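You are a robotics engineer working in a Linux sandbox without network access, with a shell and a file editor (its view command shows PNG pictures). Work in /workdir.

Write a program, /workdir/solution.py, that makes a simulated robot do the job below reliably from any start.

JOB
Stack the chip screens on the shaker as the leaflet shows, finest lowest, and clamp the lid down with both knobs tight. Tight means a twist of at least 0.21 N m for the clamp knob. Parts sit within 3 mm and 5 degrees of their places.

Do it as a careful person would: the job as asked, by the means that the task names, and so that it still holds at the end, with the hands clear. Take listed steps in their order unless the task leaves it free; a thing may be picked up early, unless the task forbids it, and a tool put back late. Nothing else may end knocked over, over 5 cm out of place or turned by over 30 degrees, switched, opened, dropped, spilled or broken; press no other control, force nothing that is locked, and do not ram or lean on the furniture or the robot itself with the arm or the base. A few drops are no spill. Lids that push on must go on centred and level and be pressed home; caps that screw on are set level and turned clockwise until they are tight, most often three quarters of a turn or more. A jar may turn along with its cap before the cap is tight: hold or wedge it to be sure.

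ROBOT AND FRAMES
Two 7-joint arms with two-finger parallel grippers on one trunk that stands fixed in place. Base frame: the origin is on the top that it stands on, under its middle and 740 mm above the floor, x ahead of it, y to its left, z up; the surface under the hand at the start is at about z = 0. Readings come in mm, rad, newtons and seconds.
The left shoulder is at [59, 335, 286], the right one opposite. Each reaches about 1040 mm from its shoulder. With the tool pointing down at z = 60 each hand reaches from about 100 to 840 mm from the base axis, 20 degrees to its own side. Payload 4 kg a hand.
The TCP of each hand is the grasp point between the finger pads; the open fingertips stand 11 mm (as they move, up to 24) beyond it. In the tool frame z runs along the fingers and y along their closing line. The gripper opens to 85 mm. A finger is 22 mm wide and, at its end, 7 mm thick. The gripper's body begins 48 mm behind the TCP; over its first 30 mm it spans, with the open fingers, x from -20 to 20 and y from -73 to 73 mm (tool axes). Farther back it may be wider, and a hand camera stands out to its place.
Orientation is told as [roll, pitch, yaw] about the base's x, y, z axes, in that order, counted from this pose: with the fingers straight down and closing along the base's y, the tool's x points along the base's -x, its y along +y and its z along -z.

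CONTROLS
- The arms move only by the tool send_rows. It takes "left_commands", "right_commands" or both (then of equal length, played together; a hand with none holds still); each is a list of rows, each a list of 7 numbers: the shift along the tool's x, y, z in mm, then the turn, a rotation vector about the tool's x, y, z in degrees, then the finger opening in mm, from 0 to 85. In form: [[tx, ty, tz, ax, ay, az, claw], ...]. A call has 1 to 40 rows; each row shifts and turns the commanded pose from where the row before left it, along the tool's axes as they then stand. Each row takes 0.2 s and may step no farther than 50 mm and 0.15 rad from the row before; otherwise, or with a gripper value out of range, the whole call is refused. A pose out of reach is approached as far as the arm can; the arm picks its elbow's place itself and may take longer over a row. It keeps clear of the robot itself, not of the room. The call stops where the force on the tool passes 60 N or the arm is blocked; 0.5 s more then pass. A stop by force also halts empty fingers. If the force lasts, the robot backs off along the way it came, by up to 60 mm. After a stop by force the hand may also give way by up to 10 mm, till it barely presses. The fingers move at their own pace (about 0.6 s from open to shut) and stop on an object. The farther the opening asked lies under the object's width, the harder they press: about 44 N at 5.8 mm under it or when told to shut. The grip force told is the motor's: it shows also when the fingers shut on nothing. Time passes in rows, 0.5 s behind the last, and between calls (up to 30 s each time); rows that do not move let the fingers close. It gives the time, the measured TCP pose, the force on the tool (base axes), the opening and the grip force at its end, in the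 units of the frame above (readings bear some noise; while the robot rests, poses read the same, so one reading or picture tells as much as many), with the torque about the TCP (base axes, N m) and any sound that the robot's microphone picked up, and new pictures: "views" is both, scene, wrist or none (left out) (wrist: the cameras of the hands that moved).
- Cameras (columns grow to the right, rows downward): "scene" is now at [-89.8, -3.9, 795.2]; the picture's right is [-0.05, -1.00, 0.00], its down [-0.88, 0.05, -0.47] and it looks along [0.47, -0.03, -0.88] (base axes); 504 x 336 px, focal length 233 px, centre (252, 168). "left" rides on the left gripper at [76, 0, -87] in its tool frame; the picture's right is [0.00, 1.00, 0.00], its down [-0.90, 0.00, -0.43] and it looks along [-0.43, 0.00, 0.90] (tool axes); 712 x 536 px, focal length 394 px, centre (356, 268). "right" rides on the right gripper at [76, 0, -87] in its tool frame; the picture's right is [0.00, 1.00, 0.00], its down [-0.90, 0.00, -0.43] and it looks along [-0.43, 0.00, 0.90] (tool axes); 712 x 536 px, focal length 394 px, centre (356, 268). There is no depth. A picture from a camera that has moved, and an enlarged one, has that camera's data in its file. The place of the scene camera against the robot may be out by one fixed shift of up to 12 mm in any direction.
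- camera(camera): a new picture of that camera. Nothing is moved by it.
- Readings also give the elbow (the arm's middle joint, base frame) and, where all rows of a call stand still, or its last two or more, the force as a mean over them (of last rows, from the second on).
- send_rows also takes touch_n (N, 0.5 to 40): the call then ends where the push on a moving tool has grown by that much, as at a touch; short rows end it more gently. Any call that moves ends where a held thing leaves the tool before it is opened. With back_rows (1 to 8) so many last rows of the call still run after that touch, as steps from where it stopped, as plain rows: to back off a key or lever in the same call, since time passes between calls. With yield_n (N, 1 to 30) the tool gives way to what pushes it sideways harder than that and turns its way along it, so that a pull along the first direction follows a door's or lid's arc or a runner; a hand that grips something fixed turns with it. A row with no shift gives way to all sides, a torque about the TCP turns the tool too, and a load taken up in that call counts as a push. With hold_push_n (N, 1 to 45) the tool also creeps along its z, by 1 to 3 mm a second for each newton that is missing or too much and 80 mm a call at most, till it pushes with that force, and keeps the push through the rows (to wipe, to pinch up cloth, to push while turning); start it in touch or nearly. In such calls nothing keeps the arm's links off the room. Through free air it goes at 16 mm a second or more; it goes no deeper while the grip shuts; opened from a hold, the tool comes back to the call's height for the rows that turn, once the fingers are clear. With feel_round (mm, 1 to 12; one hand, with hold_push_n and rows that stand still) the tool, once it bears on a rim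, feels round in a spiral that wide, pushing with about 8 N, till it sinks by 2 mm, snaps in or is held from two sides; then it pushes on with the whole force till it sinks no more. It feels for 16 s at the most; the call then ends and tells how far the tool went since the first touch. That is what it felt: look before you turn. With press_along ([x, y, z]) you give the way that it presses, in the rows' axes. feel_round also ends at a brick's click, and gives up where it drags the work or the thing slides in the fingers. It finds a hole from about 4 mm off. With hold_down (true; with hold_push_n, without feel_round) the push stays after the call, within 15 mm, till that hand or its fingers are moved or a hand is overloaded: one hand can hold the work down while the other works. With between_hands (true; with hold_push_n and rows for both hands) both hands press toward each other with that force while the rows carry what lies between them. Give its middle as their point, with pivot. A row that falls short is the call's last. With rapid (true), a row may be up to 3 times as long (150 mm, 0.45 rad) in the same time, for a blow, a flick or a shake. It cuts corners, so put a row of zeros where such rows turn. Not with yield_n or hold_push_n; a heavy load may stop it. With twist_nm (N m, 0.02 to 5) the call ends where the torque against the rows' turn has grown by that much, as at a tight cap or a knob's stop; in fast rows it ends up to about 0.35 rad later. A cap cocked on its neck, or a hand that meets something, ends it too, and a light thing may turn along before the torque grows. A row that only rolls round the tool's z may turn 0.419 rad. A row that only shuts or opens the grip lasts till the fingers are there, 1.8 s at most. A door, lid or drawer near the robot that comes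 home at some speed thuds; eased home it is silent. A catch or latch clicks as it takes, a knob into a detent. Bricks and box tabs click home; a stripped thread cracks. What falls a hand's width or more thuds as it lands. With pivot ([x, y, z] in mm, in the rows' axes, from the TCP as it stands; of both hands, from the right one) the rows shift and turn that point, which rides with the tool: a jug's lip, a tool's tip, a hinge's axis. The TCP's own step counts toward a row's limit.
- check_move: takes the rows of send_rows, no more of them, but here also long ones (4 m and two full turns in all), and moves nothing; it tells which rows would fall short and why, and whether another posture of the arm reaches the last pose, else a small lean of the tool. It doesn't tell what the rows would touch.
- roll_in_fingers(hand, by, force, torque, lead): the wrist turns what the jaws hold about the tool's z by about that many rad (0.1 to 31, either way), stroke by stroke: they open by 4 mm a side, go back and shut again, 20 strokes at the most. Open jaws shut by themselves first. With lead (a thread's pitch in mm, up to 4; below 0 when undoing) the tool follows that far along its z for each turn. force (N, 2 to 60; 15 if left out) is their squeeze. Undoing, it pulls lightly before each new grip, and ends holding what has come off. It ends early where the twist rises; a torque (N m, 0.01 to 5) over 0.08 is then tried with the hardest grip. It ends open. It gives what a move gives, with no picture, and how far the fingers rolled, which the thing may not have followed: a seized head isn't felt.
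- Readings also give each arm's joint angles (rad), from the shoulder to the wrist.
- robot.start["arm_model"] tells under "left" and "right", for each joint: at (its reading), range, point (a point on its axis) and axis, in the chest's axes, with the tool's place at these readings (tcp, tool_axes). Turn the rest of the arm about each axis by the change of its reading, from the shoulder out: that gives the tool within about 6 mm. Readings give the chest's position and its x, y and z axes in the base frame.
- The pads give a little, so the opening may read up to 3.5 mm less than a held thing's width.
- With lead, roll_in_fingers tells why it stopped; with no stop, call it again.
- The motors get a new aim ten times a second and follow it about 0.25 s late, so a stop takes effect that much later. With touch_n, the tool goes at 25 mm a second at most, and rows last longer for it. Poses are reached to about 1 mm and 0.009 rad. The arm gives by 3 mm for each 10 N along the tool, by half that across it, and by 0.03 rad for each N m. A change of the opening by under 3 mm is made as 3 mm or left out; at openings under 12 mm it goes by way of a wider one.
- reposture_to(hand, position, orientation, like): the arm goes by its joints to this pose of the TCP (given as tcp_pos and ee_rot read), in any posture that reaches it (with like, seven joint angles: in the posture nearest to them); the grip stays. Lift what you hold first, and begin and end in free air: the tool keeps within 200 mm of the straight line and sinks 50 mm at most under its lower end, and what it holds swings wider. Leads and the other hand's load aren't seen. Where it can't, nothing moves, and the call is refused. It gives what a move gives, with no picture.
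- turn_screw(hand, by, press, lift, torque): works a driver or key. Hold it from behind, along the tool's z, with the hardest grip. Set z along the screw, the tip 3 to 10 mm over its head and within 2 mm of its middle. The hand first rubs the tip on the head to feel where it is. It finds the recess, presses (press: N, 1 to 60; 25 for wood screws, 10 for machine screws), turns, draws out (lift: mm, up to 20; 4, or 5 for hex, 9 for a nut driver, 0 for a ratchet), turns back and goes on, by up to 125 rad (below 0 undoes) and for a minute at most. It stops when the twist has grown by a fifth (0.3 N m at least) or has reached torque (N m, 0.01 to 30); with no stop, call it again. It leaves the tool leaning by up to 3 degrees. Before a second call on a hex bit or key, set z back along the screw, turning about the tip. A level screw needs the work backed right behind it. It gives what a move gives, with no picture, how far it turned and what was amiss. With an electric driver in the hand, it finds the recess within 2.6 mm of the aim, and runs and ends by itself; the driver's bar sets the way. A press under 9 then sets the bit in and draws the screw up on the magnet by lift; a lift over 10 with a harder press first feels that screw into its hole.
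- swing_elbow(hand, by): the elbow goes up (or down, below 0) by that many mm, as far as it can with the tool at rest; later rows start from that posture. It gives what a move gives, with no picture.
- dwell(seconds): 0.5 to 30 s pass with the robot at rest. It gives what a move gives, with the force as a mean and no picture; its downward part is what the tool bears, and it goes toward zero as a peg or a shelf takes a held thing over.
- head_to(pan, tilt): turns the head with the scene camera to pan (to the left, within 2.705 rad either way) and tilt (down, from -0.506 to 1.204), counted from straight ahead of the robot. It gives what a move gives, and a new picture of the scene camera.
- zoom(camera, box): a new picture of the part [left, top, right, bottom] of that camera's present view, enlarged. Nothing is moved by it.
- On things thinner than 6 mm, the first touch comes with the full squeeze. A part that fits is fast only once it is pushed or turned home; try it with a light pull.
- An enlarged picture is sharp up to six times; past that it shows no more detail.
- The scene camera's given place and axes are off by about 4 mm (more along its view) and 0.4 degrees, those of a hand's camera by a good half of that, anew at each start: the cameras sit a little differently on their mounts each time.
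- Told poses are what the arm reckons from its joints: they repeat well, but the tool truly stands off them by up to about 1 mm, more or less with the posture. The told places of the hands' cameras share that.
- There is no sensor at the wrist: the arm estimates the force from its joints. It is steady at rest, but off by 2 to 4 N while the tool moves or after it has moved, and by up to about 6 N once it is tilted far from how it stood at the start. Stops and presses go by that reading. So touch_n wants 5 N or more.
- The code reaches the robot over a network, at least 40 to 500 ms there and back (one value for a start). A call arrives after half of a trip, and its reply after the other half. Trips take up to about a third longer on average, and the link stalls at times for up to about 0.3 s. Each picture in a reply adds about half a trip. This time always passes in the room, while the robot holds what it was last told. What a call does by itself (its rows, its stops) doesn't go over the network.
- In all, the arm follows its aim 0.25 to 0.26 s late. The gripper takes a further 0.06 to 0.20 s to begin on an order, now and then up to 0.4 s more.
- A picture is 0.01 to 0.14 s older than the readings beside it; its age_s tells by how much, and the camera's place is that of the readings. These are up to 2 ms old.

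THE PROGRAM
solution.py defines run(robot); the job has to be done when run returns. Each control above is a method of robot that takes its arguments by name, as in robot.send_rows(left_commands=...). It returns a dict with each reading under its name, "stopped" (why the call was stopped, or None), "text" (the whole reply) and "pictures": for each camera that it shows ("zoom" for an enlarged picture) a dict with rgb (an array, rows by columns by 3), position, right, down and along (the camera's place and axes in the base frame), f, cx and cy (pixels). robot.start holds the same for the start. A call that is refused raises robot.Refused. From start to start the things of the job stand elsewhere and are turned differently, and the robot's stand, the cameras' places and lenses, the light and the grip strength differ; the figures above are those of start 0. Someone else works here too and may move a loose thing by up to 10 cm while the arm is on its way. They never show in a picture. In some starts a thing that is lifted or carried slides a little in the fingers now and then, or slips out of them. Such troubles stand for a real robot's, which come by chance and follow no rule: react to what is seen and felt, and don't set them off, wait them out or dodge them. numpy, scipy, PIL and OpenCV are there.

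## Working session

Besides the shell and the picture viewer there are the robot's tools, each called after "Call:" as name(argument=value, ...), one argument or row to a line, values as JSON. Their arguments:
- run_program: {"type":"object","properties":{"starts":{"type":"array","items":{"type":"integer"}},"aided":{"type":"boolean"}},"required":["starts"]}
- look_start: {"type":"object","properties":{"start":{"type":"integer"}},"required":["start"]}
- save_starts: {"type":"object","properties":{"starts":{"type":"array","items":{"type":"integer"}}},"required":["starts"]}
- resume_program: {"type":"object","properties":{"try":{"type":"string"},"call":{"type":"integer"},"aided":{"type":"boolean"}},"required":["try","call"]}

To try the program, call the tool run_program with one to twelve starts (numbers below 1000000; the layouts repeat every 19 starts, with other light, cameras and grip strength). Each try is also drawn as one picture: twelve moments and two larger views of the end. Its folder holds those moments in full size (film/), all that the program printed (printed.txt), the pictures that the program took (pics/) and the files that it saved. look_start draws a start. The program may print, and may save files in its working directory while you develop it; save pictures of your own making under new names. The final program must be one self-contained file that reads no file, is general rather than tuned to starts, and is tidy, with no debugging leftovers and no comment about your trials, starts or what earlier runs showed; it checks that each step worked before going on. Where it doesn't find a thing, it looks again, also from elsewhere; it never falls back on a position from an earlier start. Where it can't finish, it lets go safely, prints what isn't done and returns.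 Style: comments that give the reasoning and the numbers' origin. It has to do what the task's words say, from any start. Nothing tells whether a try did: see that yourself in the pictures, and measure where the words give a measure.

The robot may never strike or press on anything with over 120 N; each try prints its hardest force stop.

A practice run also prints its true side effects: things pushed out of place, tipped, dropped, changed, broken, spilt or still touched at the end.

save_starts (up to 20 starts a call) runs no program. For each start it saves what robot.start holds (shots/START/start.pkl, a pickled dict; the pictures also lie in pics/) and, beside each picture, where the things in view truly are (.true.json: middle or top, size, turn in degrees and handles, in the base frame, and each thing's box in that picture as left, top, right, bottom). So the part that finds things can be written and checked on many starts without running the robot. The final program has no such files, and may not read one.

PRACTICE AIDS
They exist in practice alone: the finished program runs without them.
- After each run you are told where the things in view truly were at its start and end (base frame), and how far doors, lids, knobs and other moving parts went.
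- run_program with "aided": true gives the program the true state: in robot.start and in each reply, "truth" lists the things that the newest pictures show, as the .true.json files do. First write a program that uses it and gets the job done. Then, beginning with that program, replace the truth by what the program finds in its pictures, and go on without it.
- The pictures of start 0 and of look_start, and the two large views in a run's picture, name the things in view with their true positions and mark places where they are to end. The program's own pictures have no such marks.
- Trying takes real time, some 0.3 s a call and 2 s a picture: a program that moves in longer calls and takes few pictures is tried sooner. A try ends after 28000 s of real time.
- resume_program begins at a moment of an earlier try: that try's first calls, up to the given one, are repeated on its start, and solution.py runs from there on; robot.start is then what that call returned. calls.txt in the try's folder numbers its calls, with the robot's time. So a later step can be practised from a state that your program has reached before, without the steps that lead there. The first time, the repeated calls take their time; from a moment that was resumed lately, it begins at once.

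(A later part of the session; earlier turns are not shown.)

```bash
cd /workdir && sed -n 90,180p src/2_vision.py
```

```text
        return neutral * ramp(light, darkest - 0.3, darkest + 0.1)

    def project(self, points):
        """Pixels and depths of base-frame points."""
        local = (points - self.frame[:3, 3]) @ self.frame[:3, :3]
        depth = np.maximum(local[..., 2], 5.0)
        return self.centre + self.focal * local[..., :2] / depth[..., None], depth

    def at(self, image, pixels):
        """Values at a two-dimensional array of pixels; 0 outside the picture."""
        pixels = np.clip(pixels, -9, 9000).astype(np.float32)
        return cv2.remap(image, pixels[..., 0], pixels[..., 1], cv2.INTER_LINEAR)

    def on(self, image, points):
        return self.at(image, self.project(points)[0][None])[0]

    def hide(self, spheres):
        """Mark what these spheres (rows of x, y, z, radius) cover as not to be seen."""
        for *centre, radius in spheres:
            sight = np.array(centre) - self.frame[:3, 3]
            distance = np.linalg.norm(sight)
            if sight @ self.frame[:3, 2] < 0.3 * distance or distance < radius + 5:
                continue
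            across = np.linalg.svd(sight[None])[2][1:]
            rim = centre + circle(radius / math.sqrt(1 - (radius / distance) ** 2), 0, 14)[:, :2] @ across
            cv2.fillConvexPoly(self.clear, self.project(rim)[0].clip(-4e3, 4e3).astype(np.int32), 0)

    def from_above(self, image, z):
        """The picture as a map of the level plane at height z."""
        axes, origin = self.frame[:3, :3], self.frame[:3, 3]
        lens = np.array([[self.focal, 0, self.centre[0]], [0, self.focal, self.centre[1]], [0, 0, 1]])
        plane = axes.T @ np.array([[1, 0, -origin[0]], [0, 1, -origin[1]], [0, 0, z - origin[2]]])
        # Rays flatter than 20 degrees show the table too coarsely, or not at all.
        rows, columns = np.ogrid[:MAP_SHAPE[0], :MAP_SHAPE[1]]
        x, y = MAP_ORIGIN[0] + CELL * rows - origin[0], MAP_ORIGIN[1] + CELL * columns - origin[1]
        steep = x ** 2 + y ** 2 < (2.7 * (origin[2] - z)) ** 2
        ahead = x * plane[2, 0] + y * plane[2, 1] + axes[2, 2] * (z - origin[2]) > 0
        return (steep & ahead) * cv2.warpPerspective(
            image, lens @ plane @ MAP_TO_BASE, MAP_SHAPE[::-1],
            flags=cv2.INTER_LINEAR | cv2.WARP_INVERSE_MAP)


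# ---------------------------------------------------------------- fitting outlines

def silhouette(picture, points):
    """Points spread along the outline of a convex body, their pixels and outward normals."""
    pixels = picture.project(points)[0]
    order = cv2.convexHull(pixels.astype(np.float32), returnPoints=False)[:, 0]
    after = np.roll(order, -1)
    sides = pixels[after] - pixels[order]
    lengths = np.linalg.norm(sides, axis=1) + 1e-9
    ends = np.cumsum(lengths)
    count = int(np.clip(ends[-1] / 3, 16, 240))
    along = (np.arange(count) + 0.5) * ends[-1] / count
    side = np.searchsorted(ends, along)
    share = 1 - (ends[side] - along) / lengths[side]
    spots = points[order[side]] + share[:, None] * (points[after[side]] - points[order[side]])
    seen = picture.project(spots)[0]
    normals = sides[side, ::-1] * (1, -1) / lengths[side, None]
    normals *= np.sign(np.sum(normals * (seen - seen.mean(0))))
    return spots, seen, normals


def find_edges(picture, colour, pixels, normals, reach):
    """Look along each normal for the step out of the colour (with None, for any step).

    The colour tells which step is meant, the plain contrast tells just where it lies.
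    Gives the offsets in pixels, where one was found, and where the view was clear.
    """
    steps = np.arange(-reach - 2.5, reach + 2.6, 0.5)
    lines = pixels[:, None] + steps[None, :, None] * normals[:, None]
    rgb = picture.at(picture.rgb, lines)
    clear = picture.at(picture.clear, lines) > 0.99
    contrast = np.linalg.norm(rgb[:, 6:-4] - rgb[:, 4:-6], axis=2)
    leaves = 1.0 * clear[:, :-10] * clear[:, 10:]
    if colour:
        member = picture.at(picture.colour(colour), lines)
        leaves *= np.clip(member[:, :-10] - member[:, 10:], 0, 1)
    steps = steps[5:-5]
    score = np.sqrt(contrast) * leaves * (1 - 0.3 * np.abs(steps) / reach)
    row, best = np.arange(len(pixels))[:, None], score.argmax(1)[:, None]
    found = (leaves[row, best] > 0.3) & (contrast[row, best] > (4 if colour else 9))
    close = np.clip(best + np.arange(-3, 4), 1, len(steps) - 2)
    peak = close[row, contrast[row, close].argmax(1)[:, None]]
    before, here, after = (contrast[row, peak + k] for k in (-1, 0, 1))
    between = np.clip((before - after) / np.minimum(before - 2 * here + after, -1e-6) / 2, -1, 1)
    middle = clear.shape[1] // 2
    return (steps[peak] + between / 2)[:, 0], found[:, 0], clear[:, middle - 5] & clear[:, middle + 5]


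class Edges:
```

```bash
cd /workdir && cat src/5_planner.py
```

```text
# ---------------------------------------------------------------- planning moves

HOVER = 110.0                     # from here a grasp is looked at before the hand goes in
CARRY_LEVELS = (58, 140, 262)     # of a load's underside: just over the deck, between, over the rods
TRAVEL_LEVELS = (110, 210, 310)   # of an empty hand's TCP; the last clears rods and leaflet
LEANS = (0, 0.15, 0.3, 0.45, 0.6, 0.75)   # close to its shoulder an arm only reaches in aslant


def backed(tool, by):
    return tool @ pose((0, 0, -by))


def bulk(opening, kind=None, grip=None):
    """Spheres in the tool's frame for the hand and what it holds."""
    spheres = [WRIST_SPHERES, gripper_spheres(opening)]
    if kind:
        points = carried(grip, kind.outline[::1 + len(kind.outline) // 90])
        spheres.append(np.column_stack([points, np.zeros(len(points))]))
    return np.vstack(spheres)


@functools.cache
def grasps(kind, lean):
    """Poses of the tool in a part's frame; a leaning one is raised to keep its tips as high."""
    tip, tools = fingertip(kind.grasp.width), []
    for yaw, offset, side in itertools.product(kind.grasp.yaws, kind.grasp.offsets, {-lean, lean}):
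        tool = tool_pose((0, 0, 0), math.radians(yaw), side) @ pose((4 * np.sign(side), offset, 7 - tip))
        lowest = carried(tool, [(-11, 0, tip), (11, 0, tip)])[:, 2].min()
        tools.append(raised(tool, kind.grasp.height - tip - lowest))
    return tools


def ways(start, end, level, shoulder):
    """Paths from start to end, shortest first: up to the level, across while turning, then in.

    Some come in sideways from a point short of the end, and rise only there.  One draws
    back toward the shoulder as it rises, since an outstretched arm cannot go straight up.
    """
    first, last = (np.append(frame[:2, 3], max(level, frame[2, 3])) for frame in (start, end))
    low = min(first[2], last[2])
    tracks = [([first, last], [])]
    for distance, bearing in itertools.product((110, 165), np.radians((0, 25, -25, 60, -60, 90, -90))):
        via = np.append(last[:2] - distance * np.array([math.cos(bearing), math.sin(bearing)]), low)
        inward = [np.append(via[:2], last[2]), last]
        tracks += [([first, via], inward), ([first, np.array([via[0], first[1], low]), via], inward)]
    tracks.sort(key=lambda track: np.linalg.norm(np.diff(track[0] + track[1], axis=0)[:, :2], axis=1).sum())
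    tracks.append(([first + 0.2 * (shoulder - first) * (1, 1, 0), last], []))
    short = wrapped(heading(end) - heading(start))
    for turn in (short, short - math.copysign(TURN, short)):
        tipping = rotation_vector(start[:3, :3].T @ rotation([0, 0, -turn]) @ end[:3, :3])
        for across, inward in tracks:
            # Three poses to a leg keep each turn under half a circle.
            legs = [np.linspace(a, b, 4)[1:] for a, b in zip(across, across[1:])]
            points = np.vstack([across[0], *legs])
            covered = np.cumsum(np.append(0, np.linalg.norm(np.diff(points, axis=0), axis=1) + 0.01))
            axes = [rotation([0, 0, turn * share]) @ start[:3, :3] @ rotation(tipping * share)
                    for share in covered / covered[-1]]
            yield [start, *(pose(point, axes=turned) for point, turned in zip(points, axes)),
                   *(pose(point, axes=end[:3, :3]) for point in inward), end]


@dataclass
class Plan:
    hand: Hand
    start: np.ndarray   # the part's pose at the start
    grasp: np.ndarray   # the tool's pose in the part's frame
    goal: np.ndarray    # the part's pose at the end


class Planner:
    """Checks an arm's moves against the world, with the other arm at rest."""

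    def __init__(self, world, left, right):
        self.world, self.left, self.right = world, left, right
        self.other = {}    # for each hand, the other arm's bulk
        self.barred = []   # poses of the tool in which a grasp has failed
        self.choose_rests()

    def choose_rests(self):
        """A hand rests drawn back, high, and as far out as the table is known to go."""
        for hand, other, edge in ((self.left, self.right, self.world.left),
                                  (self.right, self.left, self.world.right)):
            outward = math.copysign(1, edge)
            hand.rest = tool_pose((250, outward * min(abs(edge) - 130, 600), 440), -QUARTER * outward)
            self.other[other] = hand.spheres(hand.chain.upright(hand.rest))

    # ---- room for the hand and the arm

    def gap(self, hand, spheres, skip=None):
        """The least distance from the spheres to anything else; 25 mm less to the other arm."""
        if np.min(spheres[:, 2] - spheres[:, 3]) < 0:
            return -1.0
        other = self.other[hand]
        near = spheres[np.abs(spheres[:, 1] - other[:, 1].mean()) < 330]
        between = cdist(near[:, :3], other[:, :3]) - near[:, 3:] - other[:, 3] - 25
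        return min(self.world.clearance(spheres, skip), between.min(initial=math.inf))

    def room(self, hand, path, spheres, skip=None):
        """The least gap round the hand along a path."""
        poses = [path[0]] + in_steps(path, 12)
        return self.gap(hand, np.vstack([placed_spheres(frame, spheres) for frame in poses]), skip)

    def posture(self, hand, tool):
        """Joints for a pose, with the elbow up or as little aside as the trunk asks; or None."""
        for swivel in (0, 0.25, -0.25, 0.5, -0.5):
            joints = hand.chain.upright(tool, swivel)
            if joints is None and swivel == 0:
                break
            if joints is not None and self.gap(hand, hand.chain.link_spheres(joints)) > 25:
                return joints
        return None

    def postures(self, hand, joints, path):
        """The joints at the end of a path, or None if the arm cannot follow it freely."""
        links = []
        for frame in in_steps(path, 40):
            joints = hand.chain.reach(joints, frame)
            if not hand.chain.allowed(joints):
                return None
            links.append(hand.chain.link_spheres(joints))
        return joints if self.gap(hand, np.vstack(links)) > 10 else None

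    # ---- paths

    def route(self, hand, joints, start, end, spheres, levels, ending, skip=None):
        """A free path at the lowest level that has one, or None.

        ending tells whether the joints that a path ends in will do.
        """
        margin = min(12, *(self.room(hand, [frame], spheres, skip) - 1 for frame in (start, end)))
        for level in levels:
            for path in ways(start, end, level, hand.chain.shoulder):
                if self.room(hand, path, spheres, skip) >= margin:
                    last = self.postures(hand, joints, path)
                    if last is not None and ending(last):
                        return path
        return None

    def empty_route(self, hand, joints, start, end, spheres, like=None):
        """A path for an empty hand, or None.  With like, the elbow ends as in those joints."""
        def ending(last):
            return like is None or math.dist(hand.chain.elbow(last), hand.chain.elbow(like)) < 90

        return self.route(hand, joints, start, end, spheres, TRAVEL_LEVELS, ending)

    def staging(self, hand, near, swivel=0.0):
        """A high pose toward this one in which the tool is free to spin round, and its joints."""
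        shoulder = hand.chain.shoulder[:2]
        line = near[:2, 3] - shoulder
        x, y = shoulder + line * np.clip(np.linalg.norm(line), 300, 480) / np.linalg.norm(line)
        y = np.clip(y, self.world.right + 130, self.world.left - 130)
        for turn in (0, 0.4, -0.4):
            stage = tool_pose((max(x, 220), y, 370), heading(near) + turn)
            joints = hand.chain.upright(stage, swivel)
            if joints is not None:
                return stage, joints
        raise Setback(f"the {hand.side} arm has no room to turn")

    @staticmethod
    def headroom(goal):
        """How far above its goal a part is free of what it goes into or onto."""
        if goal[2, 3] < DECK / 2:
            return CARRY_LEVELS[0]
        return SKIRT + 14 if goal[2, 3] < BAR_Z else ROD_TOP + 12 - goal[2, 3]

    def carry_route(self, hand, joints, start, thing, grip, goal, levels=CARRY_LEVELS):
        """A path for a held part to just over its goal, as low as can be: it may slip."""
        tool = goal @ inverse(grip)
        end = raised(tool, self.headroom(goal))

        def ending(last):
            return self.postures(hand, last, [end, tool]) is not None

        return self.route(hand, joints, start, end, bulk(thing.kind.grasp.width, thing.kind, grip),
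                          np.add(levels, tool[2, 3] - goal[2, 3]), ending, thing)

    def whole_route(self, thing, plan, joints, levels=CARRY_LEVELS):
        """A plan's path from hovering over the part in these joints to its goal, or None."""
        tool = plan.start @ plan.grasp
        path = [backed(tool, HOVER), tool, raised(tool, CARRY_LEVELS[0])]
        joints = self.postures(plan.hand, joints, path)
        if joints is None:
            return None
        carry = self.carry_route(plan.hand, joints, path[-1], thing, inverse(plan.grasp), plan.goal, levels)
        return carry and [tool, *carry, plan.goal @ plan.grasp]

    # ---- grasps and places

    def stance(self, hand, tool, opening, back, skip):
        """A score for going straight in to a tool pose from so far back, or None."""
        path = [backed(tool, back), tool]
        joints = self.posture(hand, tool)
        if joints is None or self.posture(hand, path[0]) is None:
            return None
        room = self.room(hand, path, bulk(opening), skip)
        if room < 4:
            return None
        # Room round the hand counts most, then room in the wrist's and the elbow's ranges.
        return min(room, 20) - 6 * max(abs(joints[6]) - 1.8, 0) - 20 * max(joints[3] - 2.2, 0)

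    def takes(self, hand, thing, where, lean, back, known):
        """The scores, by their numbers, of the grasps that work with the thing at this pose."""
        scores = {}
        for number, grasp in enumerate(grasps(thing.kind, lean)):
            tool = where @ grasp
            key = (back, *np.round(np.append(tool[:3, 3], tool[:3, :3] * 20)))
            if key not in known:
                known[key] = self.stance(hand, tool, thing.kind.grasp.opening, back, thing)
            if known[key] is not None:
                scores[number] = known[key]
        return scores

    def transfer(self, hand, thing, start, lean, goals):
        """The best way for a hand to bring a thing to one of the goals (rank, pose), or None."""
        tools, known, options = grasps(thing.kind, lean), {}, []
        takes = {number: score for number, score in self.takes(hand, thing, start, lean, HOVER, known).items()
                 if not any(alike(start @ tools[number], other, 25, 0.3) for other in self.barred)}
        for rank, goal in goals if takes else ():
            turn = abs(wrapped(heading(goal) - heading(start)))
            options += [(takes[number] + score + rank - 2 * turn, Plan(hand, start, tools[number], goal))
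                        for number, score in self.takes(hand, thing, goal, lean, 40, known).items()
                        if number in takes]
        plans = [plan for _, plan in sorted(options, key=lambda option: -option[0])]
        # Neighbours in the list are much alike, so a few are tried from all over its better half.
        for level, plan in itertools.product(CARRY_LEVELS, plans[::1 + len(plans) // 16][:8]):
            if self.whole_route(thing, plan, self.posture(hand, backed(start @ plan.grasp, HOVER)), [level]):
                return plan
        return None

    def free_spots(self, thing, near):
        """Bare places within the right hand's reach: roomy, well in reach and near a pose first."""
        radius, spots = thing.kind.radius, []
        for x, y in itertools.product(range(130, 620, 20), range(-800, 480, 20)):
            reach, spot = math.dist((x, y), self.right.chain.shoulder[:2]), pose((x, y, 0))
            if 290 < reach < 740 and self.world.seen_share(spot[:2, 3], radius + 10) > 0.95:
                room = self.world.clearance(np.array([(x, y, 0, radius)]), thing)
                if room > 12:
                    awkward = max(abs(reach - 500) - 130, 0)
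                    spots.append((min(room, 50) - apart(spot, near) / 8 - awkward / 3, spot))
        found = []
        for _, spot in sorted(spots, key=lambda spot: -spot[0]):
            if all(apart(spot, other) > 55 for other in found):
                found.append(spot)
        return found

    def stopovers(self, thing, places):
        """Poses on the table (rank, pose) with a grasp that also suits one of the thing's places."""
        known, goals = {}, []
        useful = set().union(*(self.takes(self.right, thing, place, 0, 40, known) for _, place in places))
        for order, spot in enumerate(self.free_spots(thing, thing.pose)):
            for turn in np.radians((0, 60, -60, 120, -120)):
                goal = pose(spot[:3, 3], heading(thing.pose) + turn)
                if not any(alike(goal, other, 50, 0.6) for other in thing.bad_spots):
                    scores = self.takes(self.right, thing, goal, 0, HOVER, known)
                    best = sorted(scores[number] for number in useful & set(scores))[-3:]
                    if best and best[-1] > 2:
                        goals.append((np.mean(best) + len(best) - 2 * order, goal))
            if len(goals) > 25:
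                break
        return goals

    def relay(self, thing, places):
        """A plan to put a thing where the right hand can bring it to its place from, or None."""
        goals = self.stopovers(thing, places)
        for lean, hand in itertools.product(LEANS, (self.right, self.left)):
            while plan := self.transfer(hand, thing, thing.pose, lean, goals):
                if self.transfer(self.right, thing, plan.goal, 0, places):
                    return plan
                goals = [(rank, goal) for rank, goal in goals if apart(goal, plan.goal) > 1]
        return None
```

```bash
cd /workdir && cat src/6_job.py; cat dev/tail.py; cat build.sh; cat dev/ed.py; cat dev/lg.sh
```

```text
# ---------------------------------------------------------------- the job

PITCH = 1.25   # of the M8 rods
TIGHT = 0.4    # N m: the 0.21 asked for, and twice the 0.1 that the wrist's estimate may be out


class Job:
    def __init__(self, robot):
        self.robot, self.world = robot, World()
        self.left, self.right = self.hands = Hand(robot, "left"), Hand(robot, "right")
        self.planner = Planner(self.world, *self.hands)
        self.fitted = []    # the things in their places, in the order of PLACES
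        self.tight = False

    # ---- moving an empty hand

    def travel(self, hand, goal, opening=85):
        """Take an empty hand to a pose, after putting the other to rest."""
        other = self.left if hand is self.right else self.right
        if goal is not hand.rest and mismatch(other.now, other.rest)[0] > 20:
            self.travel(other, other.rest)
        planner, like = self.planner, self.planner.posture(hand, goal)
        if like is None:
            raise Setback(f"the {hand.side} hand cannot reach there")
        spheres = np.vstack([bulk(opening), gripper_spheres(hand.opening)])
        hand.opening = float(opening)
        path = planner.empty_route(hand, hand.joints, hand.now, goal, spheres, like)
        if path is None:
            # Straight moves would wind the arm up, so it goes by its joints, over everything.
            stage, joints = planner.staging(hand, goal, like[2])
            path = planner.empty_route(hand, joints, stage, goal, spheres)
            if path is None:
                raise Setback(f"no way for the {hand.side} hand")
            out = planner.empty_route(hand, hand.joints, hand.now, planner.staging(hand, hand.now)[0], spheres)
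            hand.move(out[1:] if out else [at_height(hand.now, 370)])
            if hand.now[2, 3] < 320:
                raise Setback(f"the {hand.side} hand cannot rise")
            hand.reposture(stage, joints)
        hand.go(*path[1:])

    # ---- looking

    def picture(self, hand, data=None):
        data = data or self.robot.camera(camera=hand.side)["pictures"][hand.side]
        picture = Picture(data, hand.lens)
        hand.lens.tint = picture.tint
        other = self.left if hand is self.right else self.right
        fingers = placed_spheres(hand.now, gripper_spheres(hand.width) + (0, 0, 0, 2))
        picture.hide(np.vstack([fingers, other.spheres()]))
        return picture

    def look(self, hand, data=None):
        picture = self.picture(hand, data)
        self.world.take_in(picture)
        return picture

    def look_from(self, views):
        """Take a picture from the first of these tool poses that a hand gets to."""
        for hand, view in itertools.product((self.right, self.left), views):
            joints = self.planner.posture(hand, view)
            if joints is None or abs(joints[6]) > 2.7 or self.planner.gap(hand, hand.spheres(joints)) < 20:
                continue
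            try:
                self.travel(hand, view)
            except Setback as setback:
                print(setback)
                continue
            return self.look(hand)
        return None

    def look_at(self, point, height, yaw):
        """Look down on a point, as near as can be toward this yaw."""
        turns = np.radians((0, 45, -45, 90, -90, 135, -135, 180))
        return self.look_from([tool_pose((*point[:2], height), yaw + turn) @ pose((short, 0, 0))
                               for short in (0.1 * height, 0.4 * height) for turn in turns])

    def search(self, found, last=None):
        """Look over the table until found() holds: first where the thing last was."""
        if last is not None:
            for height, yaw in ((260, 0), (320, QUARTER), (320, -QUARTER)):
                if not found():
                    self.look_at(last[:2, 3], height, yaw)
        for sweep, yaw in enumerate((-QUARTER, QUARTER, 0, math.pi)):
            done = []
            while not found():
                # The table's known stretch grows with each picture.
                points = [(x, y) for x in ((330,) if sweep < 2 else (170, 480))
                          for y in np.arange(self.world.right + 130, self.world.left - 120, 20)
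                          if all(math.dist((x, y), other) > 240 for other in done)]
                if not points:
                    break
                done.append(min(points, key=lambda point: self.world.seen_share(point) + abs(point[1] - self.right.now[1, 3]) / 4000))
                self.look_at(done[-1], 380 if sweep < 2 else 320, yaw)
        return found()

    def find(self, thing):
        if not self.search(lambda: thing.pose is not None, thing.last):
            raise GiveUp(f"the {thing.kind.name} is nowhere to be seen")

    def find_label(self, thing):
        """Look at a screen from above for its wires, then from aslant at the sides not yet seen."""
        for height, yaw in ((170, 0), (130, QUARTER), (220, -QUARTER)):
            if thing.pose is not None and not thing.squared:
                self.look_at(thing.pose[:2, 3], height, yaw)
        cameras = []
        while thing.pose is not None and thing.squared and not thing.label_known and len(cameras) < 6:
            unseen = [thing.pose @ pose(yaw=quarter * QUARTER) for quarter in np.flatnonzero(thing.votes == 0)]
            views = []
            for bearing, (back, height), aside in itertools.product(
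                    np.arange(16) * TURN / 16, ((200, 210), (250, 300), (150, 210), (290, 400)), (0, 0.4, -0.4)):
                camera = carried(thing.pose @ pose(yaw=bearing), (-back, 0, height))
                view = tool_pose(camera, heading(thing.pose) + bearing + aside) @ pose(-CAMERA)
                # With a lens a tenth shorter than the hand's, to be on the safe side.
                gain = sum(shows_label(side, camera, 350) for side in unseen)
                if gain and all(math.dist(camera, other) > 90 for other in cameras):
                    views.append((3 * gain - abs(aside) - mismatch(view, self.right.now)[1] / 2, view))
            picture = self.look_from([view for _, view in sorted(views, key=lambda view: -view[0])])
            if picture is None:
                return
            cameras.append(picture.frame[:3, 3])

    def calibrate(self):
        """Circle over the shaker with the right camera; from two sides it is right over a rod."""
        hand, pictures = self.right, []
        for height, yaw, back in ((300, -90, 0), (450, -45, 0), (300, 0, 0), (300, 90, 0), (300, 180, 0), (150, 0, 120)):
            shaker = self.world.shaker.pose
            view = shaker @ tool_pose((0, 0, height), math.radians(yaw)) @ pose((back + ROD_Y - CAMERA[0], 0, 0))
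            joints = self.planner.posture(hand, view)
            if joints is None or self.planner.gap(hand, hand.spheres(joints)) < 10:
                continue
            self.travel(hand, view)
            pictures.append(self.look(hand))
        if len(pictures) < 3:
            raise Setback("too few views of the shaker")
        lens, shaker, misfit = calibrate(pictures, self.world.shaker.pose)
        print("calibrated", lens.mount[:3, 3].round(2), (1000 * rotation_vector(lens.mount)).round(1), round(lens.zoom, 4), shaker[:2, 3].round(2), round(heading(shaker), 4), round(misfit, 2), len(pictures))  # DEBUG
        if misfit > 0.8:
            raise Setback("the shaker's pictures do not agree")
        lens.tint, hand.lens, self.world.shaker.pose = hand.lens.tint, lens, shaker
        for thing in self.world.things:
            thing.scale = 0.0
        self.world.leaflet_score = 0.0
        for picture in pictures:
            self.world.take_in(picture)

    # ---- handling a part

    def holds(self, hand):
        return abs(hand.width - hand.load.kind.grasp.width) < (2.8 if hand.load.kind.grasp is BY_WALL else 4.5)

    def check_hold(self, hand, stopped=None):
        thing = hand.load
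        thing.pose = hand.now @ hand.grip
        if hand.width < 1.5 or (stopped and "left" in stopped and not self.holds(hand)):
            thing.lose()
            hand.load = None
            raise Setback(f"the {thing.kind.name} slipped out ({stopped})")
        if stopped:
            raise Setback(f"the {thing.kind.name} was stopped: {stopped}")

    def can_bring(self, thing, plan):
        """Check a plan from the posture that the arm has come to, or else from the planned one."""
        hand = plan.hand
        path = self.planner.whole_route(thing, plan, hand.joints)
        joints = self.planner.posture(hand, hand.now)
        if path is None and joints is not None and np.abs(joints - hand.joints).max() < 1.2:
            hand.reposture(hand.now, joints)
            path = self.planner.whole_route(thing, plan, hand.joints)
        return path is not None and hand.can_follow(path)

    def pick(self, thing, plan):
        hand, grasp, planned, name = plan.hand, plan.grasp, thing.pose, thing.kind.name
        try:
            self.travel(hand, backed(planned @ grasp, HOVER), thing.kind.grasp.opening)
        except Setback:
            self.planner.barred.append(planned @ grasp)
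            raise
        # Someone may move the part at any time, so it is looked at twice on the way in.
        for back in (HOVER, 45):
            if back < HOVER:
                hand.go(backed(thing.pose @ grasp, back))
            self.look(hand)
            if back == HOVER and not thing.in_sight:
                thing.lose()
            if thing.pose is None or apart(thing.pose, planned) > 15 or mismatch(thing.pose, planned)[1] > 0.25:
                raise Setback(f"the {name} is not where it was")
            tool = thing.pose @ grasp
            if self.planner.room(hand, [hand.now, tool], bulk(hand.opening), thing) < 2:
                raise Setback(f"something is in the way of the {name}")
            if back == HOVER and not self.can_bring(thing, plan):
                self.planner.barred.append(tool)
                raise Setback(f"the robot cannot take the {name} that way")
        hand.settle(backed(tool, 20))
        if hand.lower(tool, 4, 8) > 3:
            self.planner.barred.append(tool)
            raise Setback(f"the fingers met something at the {name}")
        before = hand.now
        hand.set_opening(0)
        hand.load, hand.grip = thing, inverse(before) @ thing.pose
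        if not self.holds(hand):
            width, hand.load = hand.width, None
            hand.set_opening(thing.kind.grasp.opening)
            raise Setback(f"the grip on the {name} reads {width} mm")
        thing.state = "held"
        self.check_hold(hand, hand.move([raised(hand.now, CARRY_LEVELS[0])], 15))
        self.measure_grip(hand)

    def measure_grip(self, hand):
        """Fit the held part's pose in the fingers: as it was, or slid and swung between the pads."""
        thing, picture = hand.load, self.picture(hand)
        self.check_hold(hand)
        pads = hand.now @ pose((0, 0, 17))
        depth = 0.6 if hand is self.right else 3
        fit = fit_outline(picture, thing.kind, thing.pose, (3, 3, depth, 0.015, 0.015, 0.05), pads, 5)
        slid = max((fit_outline(picture, thing.kind, pads @ pose(axes=rotation((0, swing, 0))) @ inverse(pads) @ thing.pose,
                                (10, 3, 10, 0.1, 0.3, 0.1), pads, 12) for swing in (0, -0.25, 0.25)), key=lambda fit: fit.merit)
        old = hand.grip  # DEBUG
        for f in (fit, slid):  # DEBUG
            g = inverse(hand.now) @ f.pose  # DEBUG
            print("   grip", thing.kind.name, hand.width, (g[:3, 3] - old[:3, 3]).round(1), np.degrees(rotation_vector(g @ inverse(old))).round(1), "s%.2f v%.2f e%.2f" % (f.support, f.in_view, f.error))  # DEBUG
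        if slid.merit > fit.merit + 0.15:
            fit = slid
        if fit.support < 0.5:
            raise Setback(f"the {thing.kind.name} does not show as it should in the fingers")
        thing.pose = fit.pose
        if thing.kind.labelled:
            turn = mesh_turn(picture, thing.pose)
            print("   mesh", turn)  # DEBUG
            thing.pose = thing.pose @ pose(yaw=turn or 0)
        hand.grip = inverse(hand.now) @ thing.pose

    def carry(self, hand, goal):
        thing = hand.load
        path = self.planner.carry_route(hand, hand.joints, hand.now, thing, hand.grip, goal)
        if path is None or not hand.can_follow(path[1:]):
            raise Setback(f"no way to carry the {thing.kind.name}")
        self.check_hold(hand, hand.move(path[1:], 30))
        if mismatch(hand.now, path[-1])[0] > 10:
            raise Setback(f"the {thing.kind.name} was not carried all the way")

    def set_down(self, hand, goal, play=0.0):
        """Lower the held part to its goal; a touch may come `play` early, as on a thread."""
        thing = hand.load
        headroom = self.planner.headroom(goal)
        # Should it catch on an edge, it is tried again a little to each side.
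        for aside in ((0, 0), (0, 0), (1, 0), (-1, 0), (0, 1), (0, -1), (1.5, 1.5), (-1.5, -1.5), (1.5, -1.5), (-1.5, 1.5)):
            hand.settle(raised(goal @ inverse(hand.grip), headroom))
            self.measure_grip(hand)
            tool = shifted(goal @ inverse(hand.grip), (*aside, 0))
            if self.planner.room(hand, [raised(tool, headroom), tool], bulk(hand.width), thing) < 0:
                raise Setback(f"the {thing.kind.name} has swung too far in the fingers")
            hand.settle(raised(tool, headroom - 7 if headroom != CARRY_LEVELS[0] else 10))
            early = hand.lower(raised(tool, -3), 1.5, 6) - 3
            print("   set down", thing.kind.name, aside, round(early, 1), (hand.now[:2, 3] - tool[:2, 3]).round(1), hand.force)  # DEBUG
            self.check_hold(hand)
            if early < play + 2.5 or goal[2, 3] < DECK / 2:
                return
        hand.go(raised(tool, headroom), pace=10)
        raise Setback(f"the {thing.kind.name} does not go into its place")

    def let_go(self, hand, state):
        thing, hand.load = hand.load, None
        thing.state, thing.scale = state, 0.0
        hand.set_opening(thing.kind.grasp.opening)
        hand.go(backed(hand.now, 30), raised(backed(hand.now, 30), 60), pace=20)

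    def inspect(self, hand, thing, goal, aside=4.0):
        """Measure a fitted part from where the hand stands."""
        freedom = (aside, aside, 6, 0.03, 0.03, 0 if thing.kind.round else 0.3)
        picture = self.picture(hand)
        fit = max((fit_outline(picture, thing.kind, goal @ pose(yaw=turn), freedom, reach=5)
                   for turn in ((-0.35, 0, 0.35) if thing.kind is KNOB else (0,))), key=lambda fit: fit.merit)
        if thing.kind.labelled:
            fit.pose = fit.pose @ pose(yaw=mesh_turn(picture, fit.pose) or 0)
        print("   inspect", thing.kind.name, (fit.pose[:3, 3] - goal[:3, 3]).round(1), np.degrees(rotation_vector(fit.pose @ inverse(goal))).round(1), "s%.2f v%.2f e%.2f" % (fit.support, fit.in_view, fit.error))  # DEBUG
        return fit

    # ---- the steps

    def relay(self, thing, places):
        """Put a part where the right hand can take it with the fingers straight down."""
        thing.bad_spots.append(thing.pose)
        plan = self.planner.relay(thing, places)
        if plan is None:
            raise Setback(f"no hand can take the {thing.kind.name}")
        hand = plan.hand
        print("   relay", thing.kind.name, hand.side, round(math.pi - tilt(plan.grasp), 2), thing.pose[:2, 3].round(), plan.goal[:2, 3].round())  # DEBUG
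        self.pick(thing, plan)
        self.carry(hand, plan.goal)
        self.set_down(hand, plan.goal)
        thing.pose = plan.goal
        self.let_go(hand, "loose")
        self.look(hand)

    def fit(self, kind, y, z):
        """Bring a part of this kind to its place.  Gives it, or None if it was only brought nearer."""
        hand, place = self.right, self.world.shaker.pose @ pose((0, y, z))
        thing = min(self.world.loose(kind), key=lambda thing: math.inf if thing.pose is None else apart(thing.pose, place))
        self.find(thing)
        if kind.labelled:
            self.find_label(thing)
            if thing.pose is None:
                raise Setback(f"the {kind.name} is not where it was")
        yaws = (0,) if kind.labelled else (0, 180) if kind is BAR else range(0, 360, 30)
        places, plan = [(0, place @ pose(yaw=math.radians(yaw))) for yaw in yaws], None
        if thing.label_known or not kind.labelled:
            plan = self.planner.transfer(hand, thing, thing.pose, 0, places)
        if plan is None:
            return self.relay(thing, places)
        print("fit", kind.name, thing.pose[:2, 3].round(1), round(math.degrees(heading(thing.pose))), thing.votes if kind.labelled else "", "tool yaw", round(math.degrees(heading(thing.pose @ plan.grasp))), round(math.degrees(heading(plan.goal @ plan.grasp))))  # DEBUG
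        self.pick(thing, plan)
        self.carry(hand, plan.goal)
        self.set_down(hand, plan.goal, 8.5 if kind is KNOB else 0)
        if kind is KNOB:
            start = thing.pose[2, 3]
            hand.load, thing.state = None, "placed"
            self.turn(thing, (start - KNOB_Z - 1.0) / PITCH)
            return thing
        thing.pose = plan.goal
        self.let_go(hand, "placed")
        self.inspect(hand, thing, plan.goal)
        return thing

    def turn(self, knob, turns):
        """Screw down the knob between the fingers.  Gives whether it has come tight."""
        hand, tight = self.right, False
        while turns > 0.05 and not tight:
            part = min(turns, 2)
            reply = hand.call("roll_in_fingers", hand=hand.side, by=part * TURN, force=15, torque=TIGHT, lead=PITCH)
            hand.opening = hand.width
            rolled = reply["fingers rolled"] / TURN
            tight = any(word in (reply["stopped"] or "") for word in ("torque", "too hard"))
            turns -= max(rolled, 0.1)
            knob.pose = pose((*knob.pose[:2, 3], knob.pose[2, 3] - rolled * PITCH), heading(hand.now))
            print("   rolled", round(rolled, 2), reply["stopped"], knob.pose[2, 3].round(1), hand.now[:3, 3], reply["right_torque"], reply["t"], hand.joints[6])  # DEBUG
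            if reply["stopped"] and not tight:
                raise Setback(f"turning a knob: {reply['stopped']}")
            hand.settle(knob.pose @ tool_pose((0, 0, KNOB.grasp.height), 0))
        hand.go(raised(hand.now, 70), pace=20)
        self.inspect(hand, knob, knob.pose, 0.5)
        return tight

    def regrip(self, knob):
        hand = self.right
        tools = [knob.pose @ grasp for grasp in grasps(KNOB, 0)]
        joints = [hand.chain.upright(tool) for tool in tools]
        tool = min(zip(tools, joints), key=lambda pair: 9 if pair[1] is None else abs(pair[1][6] + 1.2))[0]
        self.travel(hand, raised(tool, 70), KNOB.grasp.opening)
        fit = self.inspect(hand, knob, knob.pose, 0.5)
        if fit.support > 0.6:
            tool = tool @ pose(yaw=-wrapped(heading(fit.pose) - heading(knob.pose), TURN / 6))
        hand.settle(raised(tool, 30))
        if hand.lower(tool, 4, 8) > 3:
            raise Setback("the fingers met something at a knob")

    def clamp(self):
        """The bar rocks on the lid's boss, so the knobs go down by turns, half a turn each."""
        in_a_row = 0
        for knob in itertools.islice(itertools.cycle(self.fitted[-2:]), 24):
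            self.regrip(knob)
            in_a_row = in_a_row + 1 if self.turn(knob, 2 / 3) else 0
            if in_a_row == 3:
                return True
        return False

    def recover(self):
        for hand in self.hands:
            if hand.load:
                raise GiveUp("holding")
            if hand.now[2, 3] < 300:
                hand.move([raised(hand.now, 80)], 20)

    def persist(self, step, *arguments):
        """Try a step until it gives a result."""
        for _ in range(10):
            try:
                result = step(*arguments)
                if result:
                    return result
            except Setback as setback:
                print(f"Setback: {setback}")
                self.recover()
        raise GiveUp("too many setbacks")

    def do(self):
        for hand in self.hands:
            self.look(hand, self.robot.start["pictures"].get(hand.side))
        if not self.search(lambda: self.world.shaker.pose is not None):
            raise GiveUp("the shaker is nowhere to be seen")
        self.persist(lambda: self.calibrate() or True)
        for thing in (self.world.leaflet, *self.world.things):
            self.find(thing)
        print("found", [(t.kind.name, *t.pose[:2, 3].round().tolist()) for t in self.world.standing()], self.world.left, self.world.right, self.world.far)  # DEBUG
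        self.planner.choose_rests()
        for place in PLACES:
            self.fitted.append(self.persist(self.fit, *place))
        self.tight = self.persist(self.clamp)


def run(robot):
    job = Job(robot)
    try:
        job.do()
    except GiveUp as reason:
        print(f"Not finished: {reason}")


import builtins, time, traceback, pickle
_run, _state = run, {"t": 0, "n": 0}
def print(*a):
    with open("log.txt", "a") as f:
        builtins.print("[%d %.0f]" % (_state["n"], _state["t"]), *a, file=f)
    if str(a[0]).startswith(("Setback", "Not", "The")):
        _state.setdefault("notes", []).append(" ".join(map(str, a))[:90])
class _Spy:
    def __init__(s, robot): s.robot, s.start, s.Refused = robot, robot.start, robot.Refused
    def __getattr__(s, name):
        def call(**k):
            o = getattr(s.robot, name)(**k)
            _state["n"] += 1
            if "t" in o: _state["t"] = o["t"]
            if o.get("stopped") and "as much as was asked" not in o["stopped"]: print("   stop:", name, o["stopped"])
            if name == "check_move" and any("short" in k for k in o): print("   check:", o["text"][:300])
            for key in o:
                if "sound" in key or "hear" in key or "micro" in key: print("   SOUND", key, o[key])
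            return o
        return call
def run(robot):
    t0 = time.time()
    try:
        _run(_Spy(robot))
    except Exception:
        print(traceback.format_exc()); builtins.print(traceback.format_exc()[-600:])
    notes = _state.get("notes", [])
    builtins.print("real %.0f s, cpu %.0f;" % (time.time() - t0, time.process_time()), len(notes), "notes:", " | ".join(notes[:3] + notes[3:][-1:]))
#!/bin/bash
# build.sh [final]: join the pieces; "final" drops the DEBUG lines
cd /workdir
if [ "$1" = final ]; then cat src/[0-9]_*.py | grep -v '# DEBUG$' > solution.py; else cat src/[0-9]_*.py $1 > solution.py; fi
python3 -m py_compile solution.py && wc -l solution.py

def sub(f,a,b):
    f='/workdir/src/'+f;s=open(f).read();assert s.count(a)==1,(f,s.count(a),a);open(f,'w').write(s.replace(a,b))
def between(f,a,b,new):
    f='/workdir/src/'+f;s=open(f).read();assert s.count(a)==1,(f,s.count(a),a);i=s.index(a);j=s.index(b,i+1) if b else len(s);open(f,'w').write(s[:i]+new+s[j:])
#!/bin/bash
# lg.sh run [context]: the log round setbacks
grep -n -B${2:-3} -A${3:-2} -E "Setback|Not fin|stop: send|SOUND|check:" /workdir/runs/$1/log.txt | cut -d' ' -f1- | sed 's/^[0-9]*[-:]//' | cut -c1-${4:-190} | uniq -f2
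```

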